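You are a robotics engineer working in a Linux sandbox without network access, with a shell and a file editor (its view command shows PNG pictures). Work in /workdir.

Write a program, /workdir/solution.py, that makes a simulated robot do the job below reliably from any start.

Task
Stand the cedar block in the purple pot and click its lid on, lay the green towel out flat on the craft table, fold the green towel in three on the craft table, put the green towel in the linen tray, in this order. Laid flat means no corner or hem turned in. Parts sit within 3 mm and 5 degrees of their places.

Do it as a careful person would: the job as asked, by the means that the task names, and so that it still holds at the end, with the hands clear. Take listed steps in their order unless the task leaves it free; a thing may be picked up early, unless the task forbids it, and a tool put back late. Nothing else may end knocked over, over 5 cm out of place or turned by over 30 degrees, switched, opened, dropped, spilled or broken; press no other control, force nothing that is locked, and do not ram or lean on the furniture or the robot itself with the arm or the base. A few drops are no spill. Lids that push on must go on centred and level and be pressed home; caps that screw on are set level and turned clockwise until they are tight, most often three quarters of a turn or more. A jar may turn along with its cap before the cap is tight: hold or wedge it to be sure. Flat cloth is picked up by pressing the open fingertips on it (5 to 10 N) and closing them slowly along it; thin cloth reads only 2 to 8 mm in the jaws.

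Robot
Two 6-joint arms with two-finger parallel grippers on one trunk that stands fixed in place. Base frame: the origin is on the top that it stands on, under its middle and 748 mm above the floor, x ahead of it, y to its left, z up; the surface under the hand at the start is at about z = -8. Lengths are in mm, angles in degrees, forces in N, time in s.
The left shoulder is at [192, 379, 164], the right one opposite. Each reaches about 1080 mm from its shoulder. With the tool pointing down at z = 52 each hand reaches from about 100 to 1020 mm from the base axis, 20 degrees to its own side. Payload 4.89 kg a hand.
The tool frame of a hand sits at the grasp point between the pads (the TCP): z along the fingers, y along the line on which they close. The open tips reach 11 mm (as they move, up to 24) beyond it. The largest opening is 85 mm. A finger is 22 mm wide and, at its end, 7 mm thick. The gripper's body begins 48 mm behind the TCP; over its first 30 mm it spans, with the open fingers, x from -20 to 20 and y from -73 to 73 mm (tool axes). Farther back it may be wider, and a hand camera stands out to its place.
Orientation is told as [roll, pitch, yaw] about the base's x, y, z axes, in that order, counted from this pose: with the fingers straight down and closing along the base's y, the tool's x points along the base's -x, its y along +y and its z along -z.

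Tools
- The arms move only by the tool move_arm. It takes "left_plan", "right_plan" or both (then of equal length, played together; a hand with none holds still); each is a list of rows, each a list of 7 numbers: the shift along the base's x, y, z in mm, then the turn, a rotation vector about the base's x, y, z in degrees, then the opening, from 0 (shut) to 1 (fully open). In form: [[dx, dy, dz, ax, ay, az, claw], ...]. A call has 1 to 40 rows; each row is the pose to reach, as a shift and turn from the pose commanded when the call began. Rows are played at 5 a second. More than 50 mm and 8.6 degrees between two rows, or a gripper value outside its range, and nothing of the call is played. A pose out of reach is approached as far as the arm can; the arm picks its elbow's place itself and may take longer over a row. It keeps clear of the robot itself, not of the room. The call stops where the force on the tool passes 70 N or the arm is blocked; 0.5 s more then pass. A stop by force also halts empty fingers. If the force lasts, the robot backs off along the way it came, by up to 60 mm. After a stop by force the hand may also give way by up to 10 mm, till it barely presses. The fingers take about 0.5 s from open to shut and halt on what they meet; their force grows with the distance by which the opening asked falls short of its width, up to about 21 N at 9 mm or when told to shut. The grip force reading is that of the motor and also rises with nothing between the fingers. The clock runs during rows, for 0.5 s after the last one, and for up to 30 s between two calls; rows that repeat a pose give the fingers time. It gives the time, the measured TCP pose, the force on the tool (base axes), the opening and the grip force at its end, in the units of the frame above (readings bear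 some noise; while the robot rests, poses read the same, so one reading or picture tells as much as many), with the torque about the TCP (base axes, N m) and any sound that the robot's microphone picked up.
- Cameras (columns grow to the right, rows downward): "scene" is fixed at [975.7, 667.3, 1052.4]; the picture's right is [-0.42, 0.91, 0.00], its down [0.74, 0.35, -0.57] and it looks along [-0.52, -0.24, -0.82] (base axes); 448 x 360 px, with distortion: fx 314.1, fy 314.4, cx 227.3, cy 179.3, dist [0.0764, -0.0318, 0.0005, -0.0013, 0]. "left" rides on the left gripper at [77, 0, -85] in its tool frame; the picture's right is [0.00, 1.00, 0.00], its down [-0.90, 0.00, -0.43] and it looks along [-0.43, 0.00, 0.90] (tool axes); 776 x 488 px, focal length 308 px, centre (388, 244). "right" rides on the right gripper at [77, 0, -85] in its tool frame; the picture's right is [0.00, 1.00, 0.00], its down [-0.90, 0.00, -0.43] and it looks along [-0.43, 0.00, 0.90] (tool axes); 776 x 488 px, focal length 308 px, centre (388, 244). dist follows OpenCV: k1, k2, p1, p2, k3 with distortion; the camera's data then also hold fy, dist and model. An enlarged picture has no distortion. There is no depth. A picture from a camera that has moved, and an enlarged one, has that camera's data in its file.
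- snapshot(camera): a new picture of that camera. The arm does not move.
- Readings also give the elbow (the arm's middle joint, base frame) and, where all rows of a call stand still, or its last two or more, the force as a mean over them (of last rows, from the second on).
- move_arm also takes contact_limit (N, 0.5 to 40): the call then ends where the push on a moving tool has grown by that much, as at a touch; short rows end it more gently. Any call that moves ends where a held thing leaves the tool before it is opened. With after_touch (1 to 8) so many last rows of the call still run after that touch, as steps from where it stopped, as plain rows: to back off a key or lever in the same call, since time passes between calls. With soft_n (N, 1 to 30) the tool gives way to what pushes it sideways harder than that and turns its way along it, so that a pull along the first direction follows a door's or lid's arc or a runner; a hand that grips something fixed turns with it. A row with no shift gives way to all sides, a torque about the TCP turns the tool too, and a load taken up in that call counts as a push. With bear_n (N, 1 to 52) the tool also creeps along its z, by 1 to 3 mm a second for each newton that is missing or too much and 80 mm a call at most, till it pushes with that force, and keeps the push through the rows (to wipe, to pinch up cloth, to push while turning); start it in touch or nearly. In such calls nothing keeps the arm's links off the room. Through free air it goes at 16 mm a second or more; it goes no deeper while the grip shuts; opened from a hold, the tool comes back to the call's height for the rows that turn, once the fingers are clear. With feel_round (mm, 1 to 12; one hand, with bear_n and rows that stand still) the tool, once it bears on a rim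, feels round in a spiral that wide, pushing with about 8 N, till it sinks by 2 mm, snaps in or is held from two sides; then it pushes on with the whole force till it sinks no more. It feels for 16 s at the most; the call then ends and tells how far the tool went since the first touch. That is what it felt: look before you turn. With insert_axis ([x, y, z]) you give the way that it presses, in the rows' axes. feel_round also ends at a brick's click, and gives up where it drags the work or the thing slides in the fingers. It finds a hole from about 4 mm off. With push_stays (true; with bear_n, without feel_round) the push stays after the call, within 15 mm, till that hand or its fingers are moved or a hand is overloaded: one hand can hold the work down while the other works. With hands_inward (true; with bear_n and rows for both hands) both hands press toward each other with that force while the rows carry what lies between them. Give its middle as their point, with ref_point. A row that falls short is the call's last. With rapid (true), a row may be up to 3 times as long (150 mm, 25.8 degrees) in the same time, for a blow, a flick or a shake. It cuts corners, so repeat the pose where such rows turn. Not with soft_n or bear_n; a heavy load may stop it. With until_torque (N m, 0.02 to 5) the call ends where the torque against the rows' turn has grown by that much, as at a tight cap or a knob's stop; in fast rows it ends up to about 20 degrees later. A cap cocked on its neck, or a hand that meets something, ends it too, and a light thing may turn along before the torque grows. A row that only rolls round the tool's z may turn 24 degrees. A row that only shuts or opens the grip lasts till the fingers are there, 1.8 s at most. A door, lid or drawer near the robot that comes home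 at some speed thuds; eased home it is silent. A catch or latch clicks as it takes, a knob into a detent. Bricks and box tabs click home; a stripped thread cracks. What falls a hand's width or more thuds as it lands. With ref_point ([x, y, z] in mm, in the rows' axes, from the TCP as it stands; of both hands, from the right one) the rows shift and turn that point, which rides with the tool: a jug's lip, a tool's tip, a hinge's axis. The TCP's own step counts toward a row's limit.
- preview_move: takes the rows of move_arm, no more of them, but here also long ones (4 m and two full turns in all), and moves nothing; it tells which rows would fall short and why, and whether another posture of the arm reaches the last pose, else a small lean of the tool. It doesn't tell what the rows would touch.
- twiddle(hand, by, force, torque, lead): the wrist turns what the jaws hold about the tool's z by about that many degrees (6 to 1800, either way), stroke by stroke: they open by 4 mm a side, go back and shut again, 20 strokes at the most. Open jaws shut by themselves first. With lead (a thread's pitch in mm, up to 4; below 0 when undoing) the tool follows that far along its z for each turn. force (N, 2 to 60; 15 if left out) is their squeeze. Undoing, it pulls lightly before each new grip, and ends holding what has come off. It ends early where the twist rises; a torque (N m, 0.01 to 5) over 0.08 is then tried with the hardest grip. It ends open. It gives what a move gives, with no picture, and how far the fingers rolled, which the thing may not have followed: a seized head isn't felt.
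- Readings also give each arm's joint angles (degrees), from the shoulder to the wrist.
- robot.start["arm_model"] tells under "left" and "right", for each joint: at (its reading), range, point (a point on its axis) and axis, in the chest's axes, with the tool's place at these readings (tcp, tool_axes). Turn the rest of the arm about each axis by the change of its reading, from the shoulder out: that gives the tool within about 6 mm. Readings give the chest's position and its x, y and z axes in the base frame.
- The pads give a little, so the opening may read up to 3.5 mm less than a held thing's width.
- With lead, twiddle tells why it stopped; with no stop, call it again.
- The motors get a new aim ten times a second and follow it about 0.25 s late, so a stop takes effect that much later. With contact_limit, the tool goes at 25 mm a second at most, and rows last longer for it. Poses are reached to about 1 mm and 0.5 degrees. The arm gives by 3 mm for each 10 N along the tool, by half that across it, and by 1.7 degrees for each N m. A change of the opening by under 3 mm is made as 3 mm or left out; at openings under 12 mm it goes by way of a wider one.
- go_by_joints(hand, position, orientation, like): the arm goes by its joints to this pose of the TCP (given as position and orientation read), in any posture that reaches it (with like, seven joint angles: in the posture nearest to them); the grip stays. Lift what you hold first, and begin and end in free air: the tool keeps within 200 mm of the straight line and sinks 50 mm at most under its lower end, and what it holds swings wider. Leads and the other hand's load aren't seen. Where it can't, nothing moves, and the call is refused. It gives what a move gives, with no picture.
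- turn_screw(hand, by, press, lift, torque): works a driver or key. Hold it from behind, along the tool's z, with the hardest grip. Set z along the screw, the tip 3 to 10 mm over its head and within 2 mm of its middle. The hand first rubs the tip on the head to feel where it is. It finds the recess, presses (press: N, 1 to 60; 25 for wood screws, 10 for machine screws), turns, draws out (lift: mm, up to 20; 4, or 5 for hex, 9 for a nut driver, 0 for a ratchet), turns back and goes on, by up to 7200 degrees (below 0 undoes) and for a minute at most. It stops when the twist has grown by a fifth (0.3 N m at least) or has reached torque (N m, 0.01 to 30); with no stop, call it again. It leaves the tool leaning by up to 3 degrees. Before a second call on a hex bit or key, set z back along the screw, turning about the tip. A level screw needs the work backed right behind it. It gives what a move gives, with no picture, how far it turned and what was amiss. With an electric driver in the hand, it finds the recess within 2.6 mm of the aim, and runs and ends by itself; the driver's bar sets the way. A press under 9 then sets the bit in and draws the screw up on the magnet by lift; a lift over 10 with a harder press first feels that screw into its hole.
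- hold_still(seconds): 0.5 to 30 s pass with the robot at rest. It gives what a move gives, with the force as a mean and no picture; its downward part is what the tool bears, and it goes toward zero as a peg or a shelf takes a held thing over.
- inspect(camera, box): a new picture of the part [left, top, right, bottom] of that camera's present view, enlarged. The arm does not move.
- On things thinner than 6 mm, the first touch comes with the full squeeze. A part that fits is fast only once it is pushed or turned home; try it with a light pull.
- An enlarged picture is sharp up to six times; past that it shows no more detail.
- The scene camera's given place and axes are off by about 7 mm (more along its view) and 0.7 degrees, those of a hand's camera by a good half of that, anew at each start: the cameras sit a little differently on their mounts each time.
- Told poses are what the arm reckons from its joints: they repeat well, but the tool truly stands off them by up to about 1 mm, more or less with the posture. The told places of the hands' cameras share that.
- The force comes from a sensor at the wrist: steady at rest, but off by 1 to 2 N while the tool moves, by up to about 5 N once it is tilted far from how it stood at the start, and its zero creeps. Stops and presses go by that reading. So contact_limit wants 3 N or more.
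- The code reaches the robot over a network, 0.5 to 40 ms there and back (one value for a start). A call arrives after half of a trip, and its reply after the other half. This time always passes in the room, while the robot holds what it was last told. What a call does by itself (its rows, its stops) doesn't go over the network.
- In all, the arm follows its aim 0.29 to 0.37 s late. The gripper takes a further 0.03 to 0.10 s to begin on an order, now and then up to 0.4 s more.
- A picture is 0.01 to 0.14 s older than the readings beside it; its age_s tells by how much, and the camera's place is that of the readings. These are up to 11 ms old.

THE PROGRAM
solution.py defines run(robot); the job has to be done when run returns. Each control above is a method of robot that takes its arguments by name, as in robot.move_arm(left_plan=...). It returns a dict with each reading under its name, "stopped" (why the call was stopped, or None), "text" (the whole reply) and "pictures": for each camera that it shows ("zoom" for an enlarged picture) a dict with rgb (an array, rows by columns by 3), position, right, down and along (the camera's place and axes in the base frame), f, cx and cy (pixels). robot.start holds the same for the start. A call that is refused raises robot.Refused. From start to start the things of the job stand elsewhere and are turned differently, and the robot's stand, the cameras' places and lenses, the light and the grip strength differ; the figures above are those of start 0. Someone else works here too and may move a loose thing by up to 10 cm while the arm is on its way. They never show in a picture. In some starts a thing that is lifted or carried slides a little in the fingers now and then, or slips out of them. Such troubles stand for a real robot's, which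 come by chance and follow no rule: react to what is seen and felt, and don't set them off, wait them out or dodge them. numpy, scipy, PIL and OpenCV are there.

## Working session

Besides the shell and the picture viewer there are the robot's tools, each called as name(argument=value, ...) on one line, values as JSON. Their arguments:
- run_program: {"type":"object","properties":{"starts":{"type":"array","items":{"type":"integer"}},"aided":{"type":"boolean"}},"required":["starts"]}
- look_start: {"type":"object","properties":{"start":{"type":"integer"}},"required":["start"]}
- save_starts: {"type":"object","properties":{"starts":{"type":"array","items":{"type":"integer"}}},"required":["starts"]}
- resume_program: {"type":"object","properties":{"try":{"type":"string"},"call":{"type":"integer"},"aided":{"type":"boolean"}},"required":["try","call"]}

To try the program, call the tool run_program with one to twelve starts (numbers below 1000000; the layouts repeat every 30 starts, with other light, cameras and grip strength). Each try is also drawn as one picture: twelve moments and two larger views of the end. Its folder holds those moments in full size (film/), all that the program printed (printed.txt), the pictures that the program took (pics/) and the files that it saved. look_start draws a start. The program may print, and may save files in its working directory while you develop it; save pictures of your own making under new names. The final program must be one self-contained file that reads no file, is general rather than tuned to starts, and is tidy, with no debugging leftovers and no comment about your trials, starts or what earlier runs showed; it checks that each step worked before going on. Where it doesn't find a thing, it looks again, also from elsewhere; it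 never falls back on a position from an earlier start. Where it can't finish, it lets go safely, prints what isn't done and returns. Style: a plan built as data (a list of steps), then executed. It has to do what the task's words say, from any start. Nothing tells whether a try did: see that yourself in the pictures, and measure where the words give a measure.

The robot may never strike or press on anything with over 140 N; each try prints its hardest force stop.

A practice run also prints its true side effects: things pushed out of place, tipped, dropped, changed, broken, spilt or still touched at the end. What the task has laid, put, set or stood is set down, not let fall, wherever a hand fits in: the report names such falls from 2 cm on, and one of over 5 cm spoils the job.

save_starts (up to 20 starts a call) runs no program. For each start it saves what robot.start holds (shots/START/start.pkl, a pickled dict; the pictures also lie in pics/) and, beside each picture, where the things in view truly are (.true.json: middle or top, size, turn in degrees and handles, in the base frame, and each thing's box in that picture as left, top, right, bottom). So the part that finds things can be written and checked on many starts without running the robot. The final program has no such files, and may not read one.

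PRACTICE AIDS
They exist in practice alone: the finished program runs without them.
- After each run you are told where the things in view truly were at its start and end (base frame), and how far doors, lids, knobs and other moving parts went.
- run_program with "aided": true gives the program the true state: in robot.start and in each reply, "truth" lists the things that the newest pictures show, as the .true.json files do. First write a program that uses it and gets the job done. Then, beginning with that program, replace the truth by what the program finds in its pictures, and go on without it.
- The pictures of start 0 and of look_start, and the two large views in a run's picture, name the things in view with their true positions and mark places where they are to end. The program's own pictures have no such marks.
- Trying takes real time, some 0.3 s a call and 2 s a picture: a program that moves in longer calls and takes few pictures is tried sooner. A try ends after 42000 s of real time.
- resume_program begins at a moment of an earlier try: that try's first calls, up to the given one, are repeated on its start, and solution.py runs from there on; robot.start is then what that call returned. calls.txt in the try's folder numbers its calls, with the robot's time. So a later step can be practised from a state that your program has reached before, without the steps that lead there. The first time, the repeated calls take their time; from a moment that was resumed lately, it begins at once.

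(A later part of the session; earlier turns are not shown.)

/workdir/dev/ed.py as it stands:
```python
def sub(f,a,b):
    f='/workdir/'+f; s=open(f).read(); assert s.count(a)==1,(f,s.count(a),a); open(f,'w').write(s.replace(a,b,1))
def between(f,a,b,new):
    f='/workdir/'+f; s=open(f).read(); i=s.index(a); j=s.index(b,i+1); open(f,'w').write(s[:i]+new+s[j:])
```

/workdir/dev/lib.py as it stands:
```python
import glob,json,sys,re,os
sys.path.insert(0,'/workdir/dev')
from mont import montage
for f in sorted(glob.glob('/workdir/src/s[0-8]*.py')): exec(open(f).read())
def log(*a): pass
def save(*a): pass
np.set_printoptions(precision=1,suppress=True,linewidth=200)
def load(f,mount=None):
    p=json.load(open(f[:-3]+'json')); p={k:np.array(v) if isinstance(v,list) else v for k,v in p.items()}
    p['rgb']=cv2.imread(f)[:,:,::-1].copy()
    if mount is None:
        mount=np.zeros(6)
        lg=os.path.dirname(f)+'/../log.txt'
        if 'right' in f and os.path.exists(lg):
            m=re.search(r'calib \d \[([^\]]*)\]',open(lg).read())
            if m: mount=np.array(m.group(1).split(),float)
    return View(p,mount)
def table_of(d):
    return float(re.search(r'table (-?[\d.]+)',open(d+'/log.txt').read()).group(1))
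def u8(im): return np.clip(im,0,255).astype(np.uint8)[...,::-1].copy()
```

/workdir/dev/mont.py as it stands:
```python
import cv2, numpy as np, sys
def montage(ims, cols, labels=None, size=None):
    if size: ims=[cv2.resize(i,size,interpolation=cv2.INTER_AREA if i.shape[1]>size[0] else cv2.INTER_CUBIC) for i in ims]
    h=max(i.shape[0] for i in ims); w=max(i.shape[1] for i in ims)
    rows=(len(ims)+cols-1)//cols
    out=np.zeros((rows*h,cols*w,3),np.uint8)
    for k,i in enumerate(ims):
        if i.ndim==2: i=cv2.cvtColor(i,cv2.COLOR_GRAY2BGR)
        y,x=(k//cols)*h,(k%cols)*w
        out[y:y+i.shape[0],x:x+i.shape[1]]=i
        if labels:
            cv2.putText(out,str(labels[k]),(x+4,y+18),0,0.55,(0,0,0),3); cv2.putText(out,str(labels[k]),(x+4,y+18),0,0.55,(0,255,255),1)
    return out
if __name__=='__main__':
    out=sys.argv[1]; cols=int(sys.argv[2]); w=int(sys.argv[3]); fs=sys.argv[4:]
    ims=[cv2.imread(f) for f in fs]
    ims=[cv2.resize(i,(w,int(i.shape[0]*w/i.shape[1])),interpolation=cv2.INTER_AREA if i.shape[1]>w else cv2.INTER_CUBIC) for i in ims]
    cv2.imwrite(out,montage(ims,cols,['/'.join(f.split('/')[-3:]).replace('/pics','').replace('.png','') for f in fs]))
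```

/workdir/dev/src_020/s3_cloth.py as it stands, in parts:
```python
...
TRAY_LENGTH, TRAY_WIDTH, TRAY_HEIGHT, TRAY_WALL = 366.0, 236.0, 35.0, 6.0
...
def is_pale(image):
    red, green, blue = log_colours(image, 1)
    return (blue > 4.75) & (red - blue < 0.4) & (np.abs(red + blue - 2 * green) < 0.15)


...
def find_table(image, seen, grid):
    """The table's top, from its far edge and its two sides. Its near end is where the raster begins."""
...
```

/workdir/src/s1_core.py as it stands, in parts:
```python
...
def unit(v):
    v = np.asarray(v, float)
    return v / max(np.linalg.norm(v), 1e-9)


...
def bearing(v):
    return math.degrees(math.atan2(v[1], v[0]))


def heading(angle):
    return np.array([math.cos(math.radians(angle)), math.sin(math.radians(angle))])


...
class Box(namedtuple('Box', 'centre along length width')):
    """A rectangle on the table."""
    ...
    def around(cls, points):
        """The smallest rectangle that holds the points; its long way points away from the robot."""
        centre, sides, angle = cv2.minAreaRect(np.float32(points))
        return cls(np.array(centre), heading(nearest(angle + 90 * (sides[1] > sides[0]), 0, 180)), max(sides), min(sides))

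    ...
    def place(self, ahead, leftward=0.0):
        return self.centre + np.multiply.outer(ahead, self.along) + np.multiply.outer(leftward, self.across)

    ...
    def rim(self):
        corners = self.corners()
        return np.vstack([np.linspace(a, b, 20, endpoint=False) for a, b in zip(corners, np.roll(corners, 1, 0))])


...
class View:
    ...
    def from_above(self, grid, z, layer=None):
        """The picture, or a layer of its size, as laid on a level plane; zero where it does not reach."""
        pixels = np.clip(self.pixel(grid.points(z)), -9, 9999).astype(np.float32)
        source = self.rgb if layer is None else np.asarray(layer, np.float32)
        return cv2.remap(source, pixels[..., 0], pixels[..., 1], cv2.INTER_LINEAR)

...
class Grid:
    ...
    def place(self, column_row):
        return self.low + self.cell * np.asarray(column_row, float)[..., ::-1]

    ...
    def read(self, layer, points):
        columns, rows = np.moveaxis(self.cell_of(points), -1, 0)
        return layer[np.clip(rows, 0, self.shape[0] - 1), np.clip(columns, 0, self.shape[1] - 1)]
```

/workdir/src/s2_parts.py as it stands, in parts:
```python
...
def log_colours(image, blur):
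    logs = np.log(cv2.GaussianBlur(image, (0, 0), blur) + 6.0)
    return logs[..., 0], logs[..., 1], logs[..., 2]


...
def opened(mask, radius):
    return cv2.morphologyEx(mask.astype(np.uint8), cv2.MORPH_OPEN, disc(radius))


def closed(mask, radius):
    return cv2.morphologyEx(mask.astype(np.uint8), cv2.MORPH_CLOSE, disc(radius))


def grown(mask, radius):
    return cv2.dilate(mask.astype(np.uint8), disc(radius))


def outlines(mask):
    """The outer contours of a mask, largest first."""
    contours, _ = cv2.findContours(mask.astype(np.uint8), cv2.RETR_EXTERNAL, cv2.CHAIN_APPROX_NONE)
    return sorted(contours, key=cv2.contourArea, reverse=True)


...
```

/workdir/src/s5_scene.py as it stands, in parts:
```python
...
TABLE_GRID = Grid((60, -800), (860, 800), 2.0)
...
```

View /workdir/view/a.png

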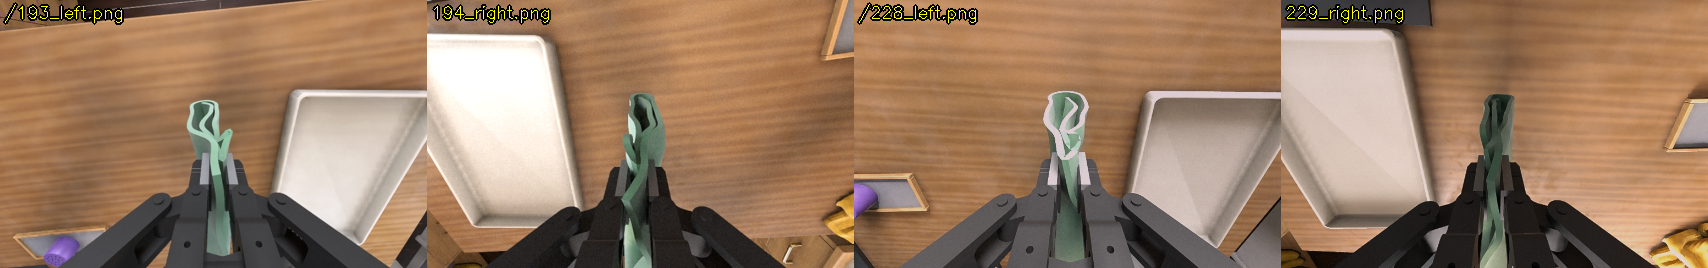

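```bash
cd /workdir && cat > /tmp/e7.py <<'EOF'
exec(open('/workdir/dev/ed.py').read())
between('src/s3_cloth.py', "def find_tray(", "def find_table(", '''def fit_tray(images, grid, rough, ahead, aside, turn, step):
    """The best rim within so far of a rough place, in images laid at that rim's height."""
    blues = [np.where(grown(image.max(2) == 0, 2), np.nan, log_colours(image, 0.8)[2]) for image in images]
    centres = rough.place(*np.mgrid[-ahead:ahead + 1:step, -aside:aside + 1:step].reshape(2, -1))
    best, tray = 0.15, None
    for angle in bearing(rough.along) + np.arange(-turn, turn + 1, step / 2):
        inner, outer = (centres[:, None] + Box(np.zeros(2), heading(angle), TRAY_LENGTH + more, TRAY_WIDTH + more).rim()
                        for more in (-8, 8))
        contrast = sum(np.nan_to_num(grid.read(blue, inner) - grid.read(blue, outer)).clip(-0.1, 0.8).mean(1) for blue in blues)
        if contrast.max() > best:
            best, tray = contrast.max(), Box(centres[contrast.argmax()], heading(angle), TRAY_LENGTH, TRAY_WIDTH)
    return tray


def find_tray(image, grid, on_table):
    """The tray's rim, fitted near the largest pale thing."""
    contours = outlines(opened(closed(is_pale(image) & on_table, 8 / grid.cell), 3 / grid.cell))
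    return fit_tray([image], grid, Box.around(grid.place(contours[0][:, 0])), 70, 40, 10, 2) if contours else None


''')
EOF
python3 /tmp/e7.py; cat > dev/p9.py <<'EOF'
exec(open('dev/lib.py').read())
import time
for d in sorted(glob.glob(sys.argv[1])):
    z=table_of(d); fs=sorted(glob.glob(d+'/pics/*.png'))
    m=re.findall(r'w\d+ tray \(\[ *(\S+) +(\S+) *\], \[ *(\S+) +(\S+) *\]',open(d+'/log.txt').read()); c=np.array(m[0],float)
    L=[f for f in fs if 'left' in f][-1]; R=[f for f in fs if 'right' in f and f>L][0]
    t0=time.time()
    t=fit_tray([load(f).from_above(TABLE_GRID,z+TRAY_HEIGHT) for f in (L,R)],TABLE_GRID,Box(c[:2],unit(c[2:]),1,1),108,108,20,4)
    print(d[-3:],c,t and (t.centre-c[:2],round(bearing(t.along))),round(time.time()-t0,1))
EOF
python3 dev/p9.py 'runs/037_*'
```

```text
170 [ 384.1 -461.7    1.    -0.1] (array([4.4, 3.6]), -10) 0.5
171 [ 358.8 -469.9    1.     0. ] (array([ 4., -4.]), 4) 0.5
172 [ 369.7 -392.5    1.    -0. ] (array([4., 0.]), 0) 0.4
173 [ 452.6 -350.2    1.     0. ] (array([4., 4.]), 2) 0.4
174 [ 408.6 -379.4    1.     0. ] (array([0., 8.]), 0) 0.5
175 [ 329.5 -360.2    1.    -0.1] (array([0., 0.]), -8) 0.4
176 [ 363.1 -450.5    1.     0.2] (array([3.1, 4.7]), 9) 0.4
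177 [ 401.2 -449.7    1.    -0.3] (array([6.1, 6.5]), -17) 0.4
```

```bash
cd /workdir && ls src dev && wc -l src/* && cat dev/build.sh && cat dev/x.py && cat dev/harness.py
```

```text
dev:
base.py
build.sh
ed.py
harness.py
last.sh
lg.sh
lib.py
mont.py
p1.py
p2.py
p3.py
p4.py
p5.py
p6.py
p7.py
p8.py
p9.py
pot.sh
s7_old.py
s7_onehand.py
src_020
st.py
sum.sh
sv.py
t1.py
t2.py
t3.py
t4.py
tv.py
x.py
xp.py
y.py
z.py

src:
s1_core.py
s2_parts.py
s3_cloth.py
s4_arms.py
s5_scene.py
s6_pot.py
s7_towel.py
s9_plan.py
  202 src/s1_core.py
  205 src/s2_parts.py
  136 src/s3_cloth.py
  175 src/s4_arms.py
   90 src/s5_scene.py
  258 src/s6_pot.py
  488 src/s7_towel.py
   48 src/s9_plan.py
 1602 total
cd /workdir; cat src/s[0-9]*.py dev/harness.py $1 > solution.py; python3 -c "import ast;ast.parse(open('solution.py').read())"

TRIES_PER_STEP = 3


# ======== development harness ========
import time as _time, pickle as _pickle
_T0 = _time.time(); _S = {'n': 0, 't': 0, 'K': {}}
np.set_printoptions(precision=1, suppress=True, linewidth=200)
def log(*a):
    def f(x):
        if isinstance(x, (float, np.floating)): return f'{x:.2f}'
        if isinstance(x, Part): return x.name
        if isinstance(x, dict): return '{' + ', '.join(f'{f(k)}: {f(v)}' for k, v in x.items()) + '}'
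        if isinstance(x, (list, tuple)): return '(' + ', '.join(map(f, x)) + ')'
        return str(x)
    with open('log.txt', 'a') as h: print(f"#{_S['n']} t{_S['t']:.0f} w{_time.time()-_T0:.0f}", *map(f, a), file=h)
def truth(name='green towel'):
    t = _S['K'].get(name)
    if t and name == 'green towel': log('   T', np.array(t['own_corners']).astype(int).tolist(), t['lies_open'], t['top_z'])
def peek():
    _S['r'].snapshot(camera='scene'); truth()
def save(name, image):
    cv2.imwrite(f"d{_S['n']:03d}_{name}.jpg", np.clip(image, 0, 255).astype(np.uint8)[..., ::-1])
class _Spy:
    def __init__(s, r):
        s._r = r; _S['r'] = s; s.start = r.start; s.Refused = r.Refused; s._note(r.start)
    def _note(s, rep):
        _S['t'] = rep.get('t', _S['t'])
        for t in rep.get('truth') or []:
            old = _S['K'].get(t['name'])
            if t['name'] in ('green towel', 'long divider') or old is None or 'centre' not in t: _S['K'][t['name']] = t; continue
            if np.linalg.norm(np.subtract(t['centre'], old['centre'])) > 1.5 or abs((t.get('tilt') or 0) - (old.get('tilt') or 0)) > 1:
                log('      moved', t['name'], np.array(old['centre']), np.array(t['centre']), t.get('tilt')); _S['K'][t['name']] = t
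        if rep.get('stopped') and 'as was asked' not in rep['stopped']: log('   STOP', rep['stopped'][:150])
        if 'out of reach' in rep.get('text', '') and 'left_position' in rep: log('   REACH', [l for l in rep['text'].split('\n') if 'out of reach' in l][0][:260])
        if rep.get('heard'): log('   HEARD', rep['heard'])
    def __getattr__(s, k):
        fn = getattr(s._r, k)
        def call(**kw):
            _S['n'] += 1
            rep = fn(**kw); s._note(rep); return rep
        return call
_run = run
def run(robot):
    try: _run(_Spy(robot))
    finally:
        K = _S['K']
        if 'moth guard pot' in K: log('END', {n: (np.subtract(K[n]['centre'], K['moth guard pot']['centre']), K[n].get('tilt')) for n in ('cedar block', 'vented lid') if n in K})
        truth()
```

```bash
cd /workdir && cat src/s1_core.py src/s2_parts.py
```

```text
"""Pots the cedar block, clicks the lid on, then flattens, folds and stows the towel.

Lengths are in mm, angles in degrees, forces in N, places in the robot's base frame.
"""
import math
from collections import namedtuple
from functools import cached_property

import cv2
import numpy as np
from scipy.optimize import least_squares
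from scipy.spatial.transform import Rotation

HANDS = ('left', 'right')
OTHER = {'left': 'right', 'right': 'left'}
SIDE = {'left': 1, 'right': -1}
FINGERS_DOWN = np.diag([-1.0, 1.0, -1.0])
UP = np.array([0.0, 0.0, 1.0])
FULL_OPENING = 85.0
TIP_REACH = 24.0            # the shut fingertips stand this far beyond the TCP
FINGER_HALF_WIDTH = 11.0
KNUCKLE = np.array([18.0, 66.0, -72.0])     # from the shut fingertips, in the tool's axes
CAMERA_IN_TOOL = np.array([77.0, 0.0, -85.0])
CAMERA_SLANT = 25.5
FINGER_SHADOW = np.array([(0, 190), (85, 190), (85, 32), (185, 32), (245, 110), (400, 130), (400, 260), (0, 260)])
WOOD_COLOUR = np.array([170, 124, 86], np.float32)


class Trouble(Exception):
    """A step did not come off; the plan may try it again."""


class Slipped(Trouble):
    """What a hand held has left its fingers."""


# ---------------------------------------------------------------- geometry

def unit(v):
    v = np.asarray(v, float)
    return v / max(np.linalg.norm(v), 1e-9)


def gap(a, b):
    """Distance between two points as seen from above."""
    return float(np.linalg.norm(np.asarray(a, float)[:2] - np.asarray(b, float)[:2]))


def bearing(v):
    return math.degrees(math.atan2(v[1], v[0]))


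def heading(angle):
    return np.array([math.cos(math.radians(angle)), math.sin(math.radians(angle))])


def left_of(v):
    return np.array([-v[1], v[0]])


def nearest(angle, reference, period=360):
    """The angle, shifted by whole periods, that lies closest to the reference."""
    return (angle - reference + period / 2) % period - period / 2 + reference


def at(xy, z):
    return np.array([xy[0], xy[1], z], float)


def tool_axes(yaw, *leans):
    """Fingers down at this yaw; each lean (direction, angle) tips the tool's top that way."""
    axes = Rotation.from_euler('z', yaw, degrees=True).as_matrix() @ FINGERS_DOWN
    for toward, angle in leans:
        axes = Rotation.from_rotvec(angle * at(left_of(unit(toward[:2])), 0), degrees=True).as_matrix() @ axes
    return axes


def turn_between(old, new):
    return Rotation.from_matrix(new @ old.T).as_rotvec(degrees=True)


class Box(namedtuple('Box', 'centre along length width')):
    """A rectangle on the table."""

    @classmethod
    def around(cls, points):
        """The smallest rectangle that holds the points; its long way points away from the robot."""
        centre, sides, angle = cv2.minAreaRect(np.float32(points))
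        return cls(np.array(centre), heading(nearest(angle + 90 * (sides[1] > sides[0]), 0, 180)), max(sides), min(sides))

    @property
    def across(self):
        return left_of(self.along)

    def place(self, ahead, leftward=0.0):
        return self.centre + np.multiply.outer(ahead, self.along) + np.multiply.outer(leftward, self.across)

    def local(self, points):
        return (np.asarray(points)[..., :2] - self.centre) @ np.column_stack([self.along, self.across])

    def depth(self, points):
        """How far inside the points lie; below zero outside."""
        return np.min(np.array([self.length, self.width]) / 2 - np.abs(self.local(points)), axis=-1)

    def holds(self, points, margin=0.0):
        return self.depth(points) > -margin

    def corners(self):
        return self.place(np.array([1, 1, -1, -1]) * self.length / 2, np.array([-1, 1, 1, -1]) * self.width / 2)

    def rim(self):
        corners = self.corners()
        return np.vstack([np.linspace(a, b, 20, endpoint=False) for a, b in zip(corners, np.roll(corners, 1, 0))])


Pose = namedtuple('Pose', 'tcp axes opening', defaults=(None, None, None))


def tips_at(point, axes, opening=None):
    """The pose with the middle of the shut fingertips over a point and the hand's lowest edge at its height."""
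    sag = max(FINGER_HALF_WIDTH * abs(axes[2, 0]), KNUCKLE @ np.abs(axes[2]))
    return Pose(point + UP * sag - TIP_REACH * axes[:, 2], axes, opening)


def camera_at(point, yaw, slant=CAMERA_SLANT):
    """The pose that puts a hand's camera at a point; at the full slant it looks straight down."""
    axes = tool_axes(yaw, (heading(yaw), slant))
    return Pose(point - axes @ CAMERA_IN_TOOL, axes, FULL_OPENING)


# ---------------------------------------------------------------- pictures

def balanced(rgb):
    """The picture with brightness and colour cast evened out, going by the table's wood."""
    rgb = np.asarray(rgb, np.float32)
    sample = rgb[:int(0.6 * len(rgb)):4, ::4].reshape(-1, 3)
    red, green, blue = sample.T
    wood = sample[(red > 1.1 * green) & (green > 1.12 * blue) & (green < 2.2 * blue) & (red > 70)]
    return rgb * (WOOD_COLOUR / np.median(wood, 0)) if len(wood) > 0.05 * len(sample) else rgb


class View:
    """A picture with its camera, set right by the error found for that camera's mount."""

    def __init__(self, picture, mount):
        told = np.column_stack([picture[name] for name in ('right', 'down', 'along')])
        self.picture = picture
        self.origin = np.asarray(picture['position']) + told @ mount[:3]
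        self.axes = told @ Rotation.from_rotvec(mount[3:], degrees=True).as_matrix()
        self.focal = picture['f']
        self.centre = np.array([picture['cx'], picture['cy']]) - 0.5

    @cached_property
    def rgb(self):
        return balanced(self.picture['rgb'])

    def pixel(self, points):
        local = (np.asarray(points, float) - self.origin) @ self.axes
        return self.centre + self.focal * local[..., :2] / np.maximum(local[..., 2:], 1.0)

    def on_level(self, pixels, z):
        flat = (np.asarray(pixels, float) - self.centre) / self.focal
        rays = np.concatenate([flat, np.ones_like(flat[..., :1])], -1) @ self.axes.T
        return self.origin + rays * (z - self.origin[2]) / rays[..., 2:]

    def from_above(self, grid, z, layer=None):
        """The picture, or a layer of its size, as laid on a level plane; zero where it does not reach."""
        pixels = np.clip(self.pixel(grid.points(z)), -9, 9999).astype(np.float32)
        source = self.rgb if layer is None else np.asarray(layer, np.float32)
        return cv2.remap(source, pixels[..., 0], pixels[..., 1], cv2.INTER_LINEAR)

    def visible(self, grid, z):
        """The cells of a level plane that the picture shows past the wide open fingers."""
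        clear = np.ones(self.rgb.shape[:2], np.uint8)
        for side in (1, -1):
            cv2.fillPoly(clear, [np.int32(FINGER_SHADOW * (side, 1) + self.centre)], 0)
        return self.from_above(grid, z, clear) > 0.99


class Grid:
    """A level raster: rows run along x, columns along y."""

    def __init__(self, low, high, cell):
        self.low = np.asarray(low, float)[:2]
        self.cell = cell
        self.shape = tuple(np.round((np.asarray(high, float)[:2] - self.low) / cell).astype(int) + 1)

    def points(self, z):
        rows, columns = np.indices(self.shape)
        return np.dstack([self.low[0] + rows * self.cell, self.low[1] + columns * self.cell, np.full(self.shape, z)])

    def place(self, column_row):
        return self.low + self.cell * np.asarray(column_row, float)[..., ::-1]

    def cell_of(self, points):
        return np.round((np.asarray(points, float)[..., :2] - self.low) / self.cell).astype(np.int32)[..., ::-1]

    def read(self, layer, points):
        columns, rows = np.moveaxis(self.cell_of(points), -1, 0)
        return layer[np.clip(rows, 0, self.shape[0] - 1), np.clip(columns, 0, self.shape[1] - 1)]


# ---------------------------------------------------------------- finding the pot, its lid and the block

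Part = namedtuple('Part', 'name height width')
BLOCK = Part('cedar block', 30.0, 30.0)
POT = Part('pot', 26.0, 58.0)
LID = Part('lid', 23.0, 58.0)
BOARD_THICKNESS = 6.0
POT_FLOOR = 4.0
POT_MOUTH_RADIUS = 22.55
SHUT_POT_HEIGHT = 42.5
VENT_COUNT = 18
VENT_SPREAD = 15.5          # root mean square distance of the lid's holes from its middle


def log_colours(image, blur):
    logs = np.log(cv2.GaussianBlur(image, (0, 0), blur) + 6.0)
    return logs[..., 0], logs[..., 1], logs[..., 2]


def disc(radius):
    size = 2 * int(round(radius)) + 1
    return cv2.getStructuringElement(cv2.MORPH_ELLIPSE, (size, size))


def opened(mask, radius):
    return cv2.morphologyEx(mask.astype(np.uint8), cv2.MORPH_OPEN, disc(radius))


def closed(mask, radius):
    return cv2.morphologyEx(mask.astype(np.uint8), cv2.MORPH_CLOSE, disc(radius))


def grown(mask, radius):
    return cv2.dilate(mask.astype(np.uint8), disc(radius))


def outlines(mask):
    """The outer contours of a mask, largest first."""
    contours, _ = cv2.findContours(mask.astype(np.uint8), cv2.RETR_EXTERNAL, cv2.CHAIN_APPROX_NONE)
    return sorted(contours, key=cv2.contourArea, reverse=True)


def filled(contour, shape):
    return cv2.fillPoly(np.zeros(shape[:2], np.uint8), [contour], 1)


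def is_purple(image, blur):
    red, green, blue = log_colours(image, blur)
    return (blue - green > 0.1) & (red - green > 0.05) & (red + blue - 2 * green > 0.4)


def is_wood(image, blur):
    red, green, blue = log_colours(image, blur)
    return (red - green > 0.1) & (green - blue > 0.06) & (green - blue < 0.8) & (red > 3.7)


def cedar_tint(image, blur):
    """How much pinker than the table's wood each spot is; zero off wood and beside purple things."""
    red, green, blue = log_colours(image, blur)
    wood = is_wood(image, blur) & ~grown(is_purple(image, blur), 2 * blur).astype(bool)
    if not wood.any():
        return np.zeros_like(red)
    pink = red + blue - 2 * green
    ruddy = red - green > np.median((red - green)[wood]) - 0.04
    return np.where(wood & ruddy, np.clip(pink - np.median(pink[wood]), -0.1, 0.3), 0).astype(np.float32)


def spot_parts(view, grid, table):
    """Rough places of the purple things and of the likeliest cedar blocks on a raster."""
    image = view.from_above(grid, table + 25.0)
    blur = 1.5 / grid.cell
    solid = np.zeros(grid.shape, np.uint8)
    cv2.fillPoly(solid, outlines(closed(is_purple(image, blur), 3 / grid.cell)), 1)
    depth = cv2.distanceTransform(solid, cv2.DIST_L2, 5) * grid.cell
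    kernel = disc(12 / grid.cell).astype(np.float32)
    tint = cv2.filter2D(cedar_tint(image, blur), -1, kernel / kernel.sum())
    tint -= np.maximum(cv2.dilate(cv2.erode(tint, disc(24 / grid.cell)), disc(45 / grid.cell)), 0)
    return peaks(depth, grid, 19.0, 42.0), peaks(tint, grid, 0.05, 40.0)


def peaks(score, grid, least, spacing, most=4):
    score, found = score.copy(), []
    while len(found) < most:
        _, best, _, spot = cv2.minMaxLoc(score)
        if best < least:
            break
        found.append(grid.place(spot))
        cv2.circle(score, spot, int(spacing / grid.cell), 0, -1)
    return found


def find_vents(view, near, z):
    """Middle and spread of the lid's holes near a place, or None if they are not all there."""
    grid = Grid(near[:2] - 50, near[:2] + 50, 0.33)
    image = view.from_above(grid, z)
    blue = log_colours(image, 1.2)[2]
    dents = cv2.morphologyEx(blue, cv2.MORPH_BLACKHAT, disc(11))
    face = cv2.erode(closed(is_purple(image, 1.2), 11), disc(6)).astype(bool)
    if not face.any():
        return None
    _, _, stats, middles = cv2.connectedComponentsWithStats(((dents > 0.28) & face).astype(np.uint8))
    area = stats[:, cv2.CC_STAT_AREA] * grid.cell ** 2
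    extent = stats[:, [cv2.CC_STAT_WIDTH, cv2.CC_STAT_HEIGHT]].max(1) * grid.cell
    holes = grid.place(middles[(area > 3) & (area < 30) & (extent < 7.5)])
    if len(holes) < VENT_COUNT:
        return None
    middle = np.median(holes, 0)
    for _ in range(3):
        ring = holes[np.argsort(np.linalg.norm(holes - middle, axis=1))[:VENT_COUNT]]
        middle = ring.mean(0)
    radii = np.sort(np.linalg.norm(ring - middle, axis=1))
    if np.ptp(radii[VENT_COUNT // 3:]) > 4.0:
        return None
    return middle, float(np.sqrt(np.mean(radii ** 2)))


def find_circle(view, near, z, radius, search):
    """Middle, radius and share of the rim seen, for the best round edge near a place."""
    half = radius + search + 5
    grid = Grid(near[:2] - half, near[:2] + half, 0.33)
    logs = np.dstack(log_colours(view.from_above(grid, z), 1.2))
    logs = np.dstack([logs.mean(2), 1.5 * (logs[..., 0] - logs[..., 1]), 1.5 * (logs[..., 2] - logs[..., 1])])
    along_x, along_y = np.gradient(logs, grid.cell, axis=(0, 1))
    xx, yy, xy = (along_x ** 2).sum(2), (along_y ** 2).sum(2), (along_x * along_y).sum(2)
    strength = xx + yy + 0.04 ** 2
    reach = int((radius + 3) / grid.cell)
    dx, dy = np.mgrid[-reach:reach + 1, -reach:reach + 1] * grid.cell
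    band = np.exp(-0.5 * ((np.hypot(dx, dy) - radius) / 0.5) ** 2)
    band /= band.sum()
    double = 2 * np.arctan2(dy, dx)
    score = (cv2.filter2D((xx - yy) / strength, -1, band * np.cos(double))
             + cv2.filter2D(2 * xy / strength, -1, band * np.sin(double)))
    score[np.linalg.norm(grid.points(z)[..., :2] - near[:2], axis=2) > search] = -1
    middle = grid.place(cv2.minMaxLoc(score)[3])

    spokes = np.array([heading(angle) for angle in range(0, 360, 4)])
    steps = radius + np.linspace(-1.5, 1.5, 31)
    cells = ((middle + spokes[:, None] * steps[:, None] - grid.low) / grid.cell).astype(np.float32)
    sxx, syy, sxy = (cv2.remap(m, cells[..., 1], cells[..., 0], cv2.INTER_CUBIC) for m in (xx, yy, xy))
    cos, sin = spokes[:, :1], spokes[:, 1:]
    edge = sxx * cos ** 2 + syy * sin ** 2 + 2 * sxy * cos * sin
    best = edge.argmax(1)
    sharp = (best > 0) & (best < len(steps) - 1) & (edge.max(1) > 0.04 ** 2)
    if sharp.sum() < 12:
        return middle, radius, 0.0
    rim = (middle + spokes * steps[best, None])[sharp]
    fit = least_squares(lambda c: np.linalg.norm(rim - c[:2], axis=1) - c[2], [*middle, radius],
                        loss='cauchy', f_scale=0.2)
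    return fit.x[:2], float(fit.x[2]), float((np.abs(fit.fun) < 0.45).sum() / len(spokes))


def footing(view, place, part, table):
    """The height of what a part stands on: the grey board, or else the table."""
    grid = Grid(place[:2] - 45, place[:2] + 45, 1.0)
    image = view.from_above(grid, table + BOARD_THICKNESS)
    margin = np.linalg.norm(grid.points(0)[..., :2] - place[:2], axis=2) - part.width / 2
    around = (margin > 3) & (margin < 9) & ~is_purple(image, 1) & (image.min(2) > 0)
    return table + BOARD_THICKNESS * ((around & ~is_wood(image, 1)).sum() >= 0.25 * around.sum())


def find_parts(view, grid, table, last_pot=None):
    """The middles of the tops of those parts that a close picture shows standing."""
    purple, cedar = spot_parts(view, grid, table)
    board = table + BOARD_THICKNESS
    found = {}
    for spot in purple:
        vents = find_vents(view, spot, board + LID.height)
        if vents:
            pixel = view.pixel(at(vents[0], board + LID.height))
            z = view.origin[2] - (view.origin[2] - board - LID.height) * VENT_SPREAD / vents[1]
            foot = footing(view, view.on_level(pixel, z), LID, table)
            height = min((LID.height, SHUT_POT_HEIGHT), key=lambda h: abs(foot + h - z))
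            found[LID] = view.on_level(pixel, foot + height)
            continue
        middle, _, share = find_circle(view, spot, board + POT.height, POT_MOUTH_RADIUS, 18)
        if share > 0.5 and POT not in found:
            foot = footing(view, middle, POT, table)
            found[POT] = view.on_level(view.pixel(at(middle, board + POT.height)), foot + POT.height)
    for spot in cedar:
        middle, _, share = find_circle(view, spot, board + BLOCK.height, BLOCK.width / 2, 20)
        if share > 0.5 and gap(middle, spot) < 20:
            pot = found.get(POT, last_pot)
            potted = pot is not None and gap(middle, pot) < POT_MOUTH_RADIUS
            foot = pot[2] - POT.height + POT_FLOOR if potted else footing(view, middle, BLOCK, table)
            found[BLOCK] = view.on_level(view.pixel(at(middle, board + BLOCK.height)), foot + BLOCK.height)
            break
    return found


def fit_mount(sightings, guess):
    """The camera mount's error and the place of a mark, from (picture, pixel) sightings of that mark."""
    def misses(values):
        rays = []
        for picture, pixel in sightings:
            view = View(picture, values[:6])
            rays.append((view.pixel(values[6:]) - pixel) * np.linalg.norm(values[6:] - view.origin) / view.focal)
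        return np.concatenate(rays)

    def cost(values):
        return np.concatenate([misses(values) / 0.3, values[:3] / 4.0, values[3:6] / 0.4, (values[8:] - guess[2]) / 0.7])

    fit = least_squares(cost, np.concatenate([np.zeros(6), guess]))
    return fit.x[:6], fit.x[6:], float(np.abs(misses(fit.x)).max()), fit.cost
```

```bash
cd /workdir && cat src/s3_cloth.py src/s4_arms.py src/s5_scene.py
```

```text
# ---------------------------------------------------------------- finding the towel, the tray and the table

TOWEL_LENGTH, TOWEL_WIDTH = 500.0, 300.0
TRAY_LENGTH, TRAY_WIDTH, TRAY_HEIGHT, TRAY_WALL = 366.0, 236.0, 35.0, 6.0
Corner = namedtuple('Corner', 'place inward angle index')


def towel_mask(view, grid, z):
    """Green cloth, with the glints on it that the camera has burnt out."""
    red, green, blue = log_colours(view.from_above(grid, z), 1.2 / grid.cell)
    cloth = opened((green - red > -0.04) & (2 * green - red - blue > 0.19) & (green > blue), 2 / grid.cell)
    burnt = (view.from_above(grid, z, view.picture['rgb'][..., 1]) > 215) & (green - red > -0.13) & (red - blue < 0.3)
    for patch in outlines(burnt & ~cloth.astype(bool)):
        if cv2.contourArea(patch) * grid.cell ** 2 < 5000:
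            glint = filled(patch, grid.shape)
            if cloth[(grown(glint, 3) > glint)].mean() > 0.3:
                cloth |= glint
    return cloth


class Outline:
    """The towel's silhouette from above."""

    SPACING = 2.0

    def __init__(self, points):
        points = points if cv2.contourArea(np.float32(points), oriented=True) > 0 else points[::-1]
        points = sum(np.roll(points, shift, 0) for shift in (-1, 0, 1)) / 3
        run = np.concatenate([[0], np.cumsum(np.linalg.norm(np.diff(points, axis=0), axis=1))])
        self.points = np.column_stack([np.interp(np.arange(0, run[-1], self.SPACING), run, p) for p in points.T])
        moments = cv2.moments(np.float32(self.points[:, None]))
        self.area = moments['m00']
        self.centre = np.array([moments['m10'], moments['m01']]) / self.area
        self.box = Box.around(self.points)

    @cached_property
    def corners(self):
        """The convex corners, anticlockwise."""
        span = int(36 / self.SPACING)
        ahead, behind = (np.roll(self.points, shift, 0) - self.points for shift in (-span, span))
        start = np.degrees(np.arctan2(ahead[:, 1], ahead[:, 0]))
        angle = (np.degrees(np.arctan2(behind[:, 1], behind[:, 0])) - start) % 360
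        sharpest = np.min([np.roll(angle, shift) for shift in range(-span, span + 1)], axis=0)
        return [Corner(self.points[i], heading(start[i] + angle[i] / 2), angle[i], i)
                for i in np.flatnonzero((angle == sharpest) & (angle < 145))]

    def bulge(self, first, second):
        """How far the outline strays from the straight line between two of its corners."""
        stretch = np.roll(self.points, -first.index, 0)[:(second.index - first.index) % len(self.points) + 1]
        return float(np.abs((stretch - first.place) @ left_of(unit(second.place - first.place))).max())

    def ends(self):
        """Pairs of square corners that span one of the towel's short hems."""
        square = [corner for corner in self.corners if abs(corner.angle - 92) < 20]
        return [(a, b) for a, b in zip(square, square[1:] + square[:1])
                if -22 < gap(a.place, b.place) - TOWEL_WIDTH < 14 and self.bulge(a, b) < 28]

    def quad(self):
        """The outline's four outermost points, toward the corners of its box."""
        local = self.box.local(self.points)
        return np.array([self.points[np.argmax(local @ way)] for way in ((1, -1), (1, 1), (-1, 1), (-1, -1))])

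    def depth(self, point):
        """How far inside the outline a point lies."""
        return cv2.pointPolygonTest(np.float32(self.points), tuple(map(float, point)), True)

    def flaw(self, length, width):
        """By how much the silhouette misses a rectangle of this size: in a side, a diagonal or a dent."""
        quad = self.quad()
        spans = np.linalg.norm(quad[[0, 2, 1, 3, 0, 1]] - quad[[1, 3, 2, 0, 2, 3]], axis=1)
        whole = np.repeat([width, length, math.hypot(width, length)], 2)
        dent = max(abs(cv2.pointPolygonTest(np.float32(quad), tuple(map(float, p)), True)) for p in self.points[::3])
        log('flaw', spans - whole, dent, self.area / width / length)
        return max(np.abs(whole - spans).max(), dent)


def find_towel(views, grid, z, table_top):
    """The towel's outline from one or more views, and whether they show all of it."""
    seen = np.zeros(grid.shape, bool)
    cloth = np.zeros(grid.shape, bool)
    for view in views:
        fresh = view.visible(grid, z) & ~seen
        cloth |= fresh & towel_mask(view, grid, z).astype(bool)
        seen |= fresh
    contours = outlines(closed(cloth & table_top.holds(grid.points(z), 25), 4 / grid.cell))
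    if not contours or cv2.contourArea(contours[0]) * grid.cell ** 2 < 3000:
        return None, False
    outline = Outline(grid.place(contours[0][:, 0]))
    return outline, not grid.read(grown(~seen, 4 / grid.cell), outline.points).any()


def is_pale(image):
    red, green, blue = log_colours(image, 1)
    return (blue > 4.75) & (red - blue < 0.4) & (np.abs(red + blue - 2 * green) < 0.15)


def fit_tray(images, grid, rough, ahead, aside, turn, step):
    """The best rim within so far of a rough place, in images laid at that rim's height."""
    blues = [np.where(grown(image.max(2) == 0, 2), np.nan, log_colours(image, 0.8)[2]) for image in images]
    centres = rough.place(*np.mgrid[-ahead:ahead + 1:step, -aside:aside + 1:step].reshape(2, -1))
    best, tray = 0.15, None
    for angle in bearing(rough.along) + np.arange(-turn, turn + 1, step / 2):
        inner, outer = (centres[:, None] + Box(np.zeros(2), heading(angle), TRAY_LENGTH + more, TRAY_WIDTH + more).rim()
                        for more in (-8, 8))
        contrast = sum(np.nan_to_num(grid.read(blue, inner) - grid.read(blue, outer)).clip(-0.1, 0.8).mean(1) for blue in blues)
        if contrast.max() > best:
            best, tray = contrast.max(), Box(centres[contrast.argmax()], heading(angle), TRAY_LENGTH, TRAY_WIDTH)
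    return tray


def find_tray(image, grid, on_table):
    """The tray's rim, fitted near the largest pale thing."""
    contours = outlines(opened(closed(is_pale(image) & on_table, 8 / grid.cell), 3 / grid.cell))
    return fit_tray([image], grid, Box.around(grid.place(contours[0][:, 0])), 70, 40, 10, 2) if contours else None


def find_table(image, seen, grid):
    """The table's top, from its far edge and its two sides. Its near end is where the raster begins."""
    red, green, blue = log_colours(image, 1)
    wood = opened(is_wood(image, 1) & (red + blue - 2 * green < 0.1) & (red > 4.4) & seen, 3)
    rim = grid.place(np.vstack(outlines(wood)[:2])[:, 0])
    rim = rim[~grid.read(grown(~seen, 4), rim).astype(bool)]

    def commonest(values):
        counts = np.convolve(np.bincount(np.int32(values - values.min())), np.ones(5), 'full')[2:-2]
        return counts.max(), values.min() + counts.argmax()

    far = rim[rim[:, 0] > 500]
    if len(far) < 50:
        raise Trouble("the table's far edge was not seen")
    along = heading(max(np.arange(-25, 25, 0.5), key=lambda angle: commonest(far @ heading(angle))[0]))
    depth = commonest(far @ along)[1]
    right, left = np.percentile(rim[rim @ along < depth - 10] @ left_of(along), (2, 98))
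    return Box(along * depth / 2 + left_of(along) * (left + right) / 2, along, depth, left - right)


# ---------------------------------------------------------------- moving the arms

class Arms:
    """Moves the hands through poses in the base frame and keeps the latest readings."""

    WRIST_OFFSET = 127.0
    WRIST_LINK = 100.0
    WRIST_TO_TCP = 242.0
    ARM_LENGTH = 795.0
    NEAREST_WRIST = ((240, 420), (272, 240))      # heights of the wrist, and its least distance from the arm's foot
    ROWS_PER_CALL = 40

    def __init__(self, robot):
        self.robot = robot
        self.reading = robot.start
        self.base = {hand: np.array(robot.start['arm_model'][hand]['point'][0][:2]) for hand in HANDS}
        self.asked = {hand: min(self.opening(hand), FULL_OPENING) for hand in HANDS}
        self.mount = {hand: np.zeros(6) for hand in HANDS}
        self.sounds = []

    def tcp(self, hand):
        return np.array(self.reading[hand + '_position'], float)

    def axes(self, hand):
        return Rotation.from_euler('xyz', self.reading[hand + '_orientation'], degrees=True).as_matrix() @ FINGERS_DOWN

    def tips(self, hand):
        return self.tcp(hand) - tips_at(np.zeros(3), self.axes(hand)).tcp

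    def opening(self, hand):
        return self.reading[hand + '_opening']

    def force(self, hand):
        return np.array(self.reading[hand + '_contact_force'], float)

    def easy_yaw(self, hand, point):
        """The yaw at which the wrist stands in the middle of its range over this point."""
        out = np.asarray(point)[:2] - self.base[hand]
        return bearing(out) + SIDE[hand] * math.degrees(math.asin(min(1, self.WRIST_OFFSET / np.linalg.norm(out))))

    def yaw_and_tilt(self, hand, tcp, axes):
        """An orientation as a yaw within the wrist's range, followed by a tilt (a rotation vector)."""
        back = -axes[:, 2]
        tilt = unit(np.cross(UP, back)) * math.degrees(math.acos(min(1.0, back[2])))
        upright = Rotation.from_rotvec(-tilt, degrees=True).as_matrix() @ axes
        easy = self.easy_yaw(hand, tcp - self.WRIST_TO_TCP * axes[:, 2])
        return nearest(bearing(-upright[:, 0]), easy), tilt

    def reaching(self, hand, tips, axes, opening=None):
        """The pose for these fingertips, leaned toward the arm's foot or away from it as its reach calls for."""
        shoulder = at(self.base[hand], self.reading['chest position'][2])

        def wrist_of(pose):
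            return pose.tcp - self.WRIST_TO_TCP * pose.axes[:, 2]

        def too_near(pose):
            wrist = wrist_of(pose)
            return gap(wrist, shoulder) < np.interp(wrist[2], *self.NEAREST_WRIST) + 0.09 * gap(wrist, pose.tcp)

        def too_far(pose):
            wrist = wrist_of(pose)
            normal = at(heading(self.easy_yaw(hand, wrist) + 90), 0)
            arm = wrist + self.WRIST_LINK * unit(np.cross(normal, pose.axes[:, 2])) - shoulder
            return np.linalg.norm(np.cross(arm, normal)) > self.ARM_LENGTH

        pose = tips_at(tips, axes, opening)
        sideways = axes[:, 0] * np.sign(axes[:2, 0] @ (wrist_of(pose) - shoulder)[:2])    # keeps both fingertips level
        amiss, toward = (too_near, sideways) if too_near(pose) else (too_far, shoulder - tips)
        for lean in range(2, 60, 2):
            if amiss(pose):
                pose = tips_at(tips, tool_axes(0, (toward, lean)) @ FINGERS_DOWN @ axes, opening)
        return pose

    def _track(self, ways, step, turn):
        """Poses from the present ones through the ways, never farther apart than step and turn."""
        def numbers(hand, pose):
            yaw, tilt = self.yaw_and_tilt(hand, pose.tcp, pose.axes)
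            return np.array([*pose.tcp, *tilt[:2], yaw, pose.opening], float)

        def pose_of(v):
            return Pose(v[:3], Rotation.from_rotvec(at(v[3:5], 0), degrees=True).as_matrix() @ tool_axes(v[5]), v[6])

        hands = [hand for hand in HANDS if any(hand in way for way in ways)]
        now = {hand: Pose(self.tcp(hand), self.axes(hand), self.asked[hand]) for hand in hands}
        track = []
        for way in ways:
            goal = {hand: Pose(*(old if new is None else new for old, new in zip(now[hand], way.get(hand, Pose()))))
                    for hand in hands}
            spans = {hand: (numbers(hand, now[hand]), numbers(hand, goal[hand])) for hand in hands}
            count = math.ceil(max(max(np.linalg.norm(b[:3] - a[:3]) / step,
                                      (np.linalg.norm(b[3:5] - a[3:5]) + abs(b[5] - a[5])) / turn, 1)
                                  for a, b in spans.values()))
            track += [{hand: pose_of(a + (b - a) * i / count) for hand, (a, b) in spans.items()}
                      for i in range(1, count + 1)]
            now = goal
        return track

    def _plans(self, track):
        return {hand + '_plan': [[*map(float, poses[hand].tcp - self.tcp(hand)),
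                                  *map(float, turn_between(self.axes(hand), poses[hand].axes)),
                                  float(np.clip(poses[hand].opening / FULL_OPENING, 0, 1))] for poses in track]
                for hand in track[0]}

    def can_reach(self, *ways):
        try:
            reply = self.robot.preview_move(**self._plans(self._track(ways, 250.0, 45.0)))
        except self.robot.Refused:
            return False
        return 'every row is in reach' in reply['text']

    def move(self, *ways, step=45.0, turn=7.5, rest=0, **options):
        """Goes through the ways, each a {hand: Pose}. Tells whether a touch that was asked for ended it."""
        track = self._track(ways, step, turn)
        track += track[-1:] * rest
        for first in range(0, len(track), self.ROWS_PER_CALL):
            piece = track[first:first + self.ROWS_PER_CALL]
            try:
                self.reading = self.robot.move_arm(**self._plans(piece), **options)
            except self.robot.Refused as refusal:
                raise Trouble(f'a move was refused: {refusal}') from refusal
            self.asked.update({hand: pose.opening for hand, pose in piece[-1].items()})
            if self.reading.get('heard'):
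                self.sounds.append(str(self.reading['heard']))
            why = self.reading['stopped']
            if why and 'left the tool' in why:
                raise Slipped('what was held slipped from the fingers')
            if why and 'contact_limit' in options:
                return True
            if why:
                raise Trouble(why)
            short = max(np.linalg.norm(self.tcp(hand) - pose.tcp) for hand, pose in piece[-1].items())
            if 'out of reach' in self.reading['text'] and short > 5:
                raise Trouble('a pose was out of reach')
        return False

    def sink(self, hand, pose, spare=0.0, limit=4):
        """Goes gently down to a pose and gives the height left at a touch. An early touch is felt twice."""
        left = math.inf
        for _ in range(4):
            touched = self.move({hand: pose}, step=limit * 0.6, contact_limit=limit)
            before, left = left, self.tcp(hand)[2] - pose.tcp[2]
            if not touched or left < spare or before - left < 1:
                break
        return left

    def raised(self, hand, point, height):
        """A point lifted to a height at least; near the end of the arm's reach it is also drawn in."""
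        rise = max(0.0, height - point[2])
        out = point[:2] - self.base[hand]
        return at(point[:2] - unit(out) * np.clip(np.linalg.norm(out) - 840, 0, 0.4 * rise), point[2] + rise)

    def route(self, goals, height):
        """Ways that lead up to a safe height of the TCP, across and down to the goals."""
        return ({hand: Pose(self.raised(hand, self.tcp(hand), height)) for hand in goals},
                {hand: pose._replace(tcp=self.raised(hand, pose.tcp, height)) for hand, pose in goals.items()},
                goals)

    def back_off(self, hand, height):
        """Lifts a hand clear, by a slanting way if the robot itself bars the straight one."""
        for aside in ((0, 0), (60, 0), (40, -60 * SIDE[hand]), (0, 60 * SIDE[hand])):
            way = {hand: Pose(self.raised(hand, self.tcp(hand), height) + at(aside, 0))}
            if self.can_reach(way):
                return self.move(way, step=20)
        raise Trouble('the hand could not be lifted clear')

    def shift(self, hand, by, opening=None, **options):
        return self.move({hand: Pose(self.tcp(hand) + by, None, opening)}, **options)

    def set_opening(self, hand, opening):
        self.move({hand: Pose(opening=opening)}, rest=1)

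    def look(self, hand):
        return View(self.robot.snapshot(camera=hand)['pictures'][hand], self.mount[hand])


# ---------------------------------------------------------------- the work place

TABLE_GRID = Grid((60, -800), (860, 800), 2.0)
SURVEY_CAMERAS = {'left': (420, 240, 505), 'right': (420, -300, 505)}
PARKED = {'left': (480, 330, 540), 'right': (480, -400, 400)}
SAFE_HEIGHT = 170.0
NEAREST_WORK = 135.0        # the hands meet the robot's mast if they work closer in than this


class Bench:
    """What is known of the table and of the things on it."""

    def __init__(self, arms):
        self.arms = arms
        self.table = 0.0
        self.views = {}
        self.top = self.tray = self.bare = self.free = None

    def on_table(self, place):
        return bool(self.top.holds(place, 10))

    def park(self, hand):
        pose = Pose(np.array(PARKED[hand], float), tool_axes(0))
        self.arms.move(*self.arms.route({hand: pose}, SAFE_HEIGHT))

    def survey(self):
        poses = {hand: camera_at(np.array(SURVEY_CAMERAS[hand], float), 0, 22) for hand in HANDS}
        self.arms.move(*self.arms.route(poses, 300), rest=1)
        self.views = {hand: self.arms.look(hand) for hand in HANDS}
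        self.draw_map()

    def mosaic(self, z):
        left, right = (self.views[hand] for hand in HANDS)
        by_left, by_right = left.visible(TABLE_GRID, z), right.visible(TABLE_GRID, z)
        use_left = by_left & (~by_right | (TABLE_GRID.points(z)[..., 1] > 0))
        image = np.where(use_left[..., None], left.from_above(TABLE_GRID, z), right.from_above(TABLE_GRID, z))
        return image, by_left | by_right

    def draw_map(self):
        """Notes the table, the tray, and how far each spot is from anything (bare) or anything but the towel (free)."""
        grid = TABLE_GRID
        image, seen = self.mosaic(self.table)
        self.top = self.top or find_table(image, seen, grid)
        inside = self.top.holds(grid.points(0))
        self.tray = find_tray(self.mosaic(self.table + TRAY_HEIGHT)[0], grid, inside) or self.tray
        wood = is_wood(image, 1)
        if self.tray:
            wood &= ~self.tray.holds(grid.points(0))
            seen |= self.tray.holds(grid.points(0))
        cloth = grown(np.any([towel_mask(view, grid, self.table) for view in self.views.values()], axis=0), 4)
        cloth = cv2.fillPoly(cloth, outlines(cloth), 1).astype(bool)
        self.bare, self.free = (cv2.distanceTransform(1 - opened(taken, 2), cv2.DIST_L2, 5) * grid.cell
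                                for taken in (~wood | ~inside, seen & inside & ~wood & ~cloth))

    def room(self, points):
        """How far the points keep from the tray's walls and, outside the tray, from anything but the towel."""
        room = TABLE_GRID.read(self.free, points)
        if self.tray:
            depth = self.tray.depth(points)
            room = np.where(depth > 0, depth - TRAY_WALL, np.minimum(room, -depth))
        return float(room.min())

    def lane(self):
        """The roomiest place for the flat towel, lengthwise away from the robot."""
        def merit(box):
            corners = box.corners()
            room = TABLE_GRID.read(self.free, np.vstack([box.rim(), box._replace(width=100.0).rim()])).min()
            to_edge = self.top.length / 2 - self.top.local(corners)[:, 0].max()
            to_robot = corners[:, 0].min() - NEAREST_WORK
            to_arms = min(gap(corner, foot) for corner in corners for foot in self.arms.base.values())
            return (min(room, 70) + min(to_edge - 12, to_robot, 60) + 0.4 * min(to_arms, 250)
                    - 1.5 * abs(bearing(box.along)) - 0.03 * abs(box.centre[1]))

        return max((Box(np.array([x, y], float), heading(angle), TOWEL_LENGTH, TOWEL_WIDTH)
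                    for x in range(370, 490, 8) for y in range(-220, 221, 10) for angle in range(-16, 17, 4)), key=merit)

    def feel_table(self):
        """Finds the table's height by touching a bare spot of it."""
        arms = self.arms
        self.survey()
        away = np.linalg.norm(TABLE_GRID.points(0)[..., :2] - (450, -50), axis=2)
        spot = TABLE_GRID.place(cv2.minMaxLoc(np.minimum(self.bare, 90) - 0.15 * away)[3])
        self.park('left')
        arms.move(*arms.route({'right': tips_at(at(spot, 25), tool_axes(0), 0)}, SAFE_HEIGHT))
        if arms.sink('right', tips_at(at(spot, -40), tool_axes(0))) < 2:
            raise Trouble('the table was not felt')
        self.table = arms.tips('right')[2]
        arms.shift('right', 60 * UP)
```

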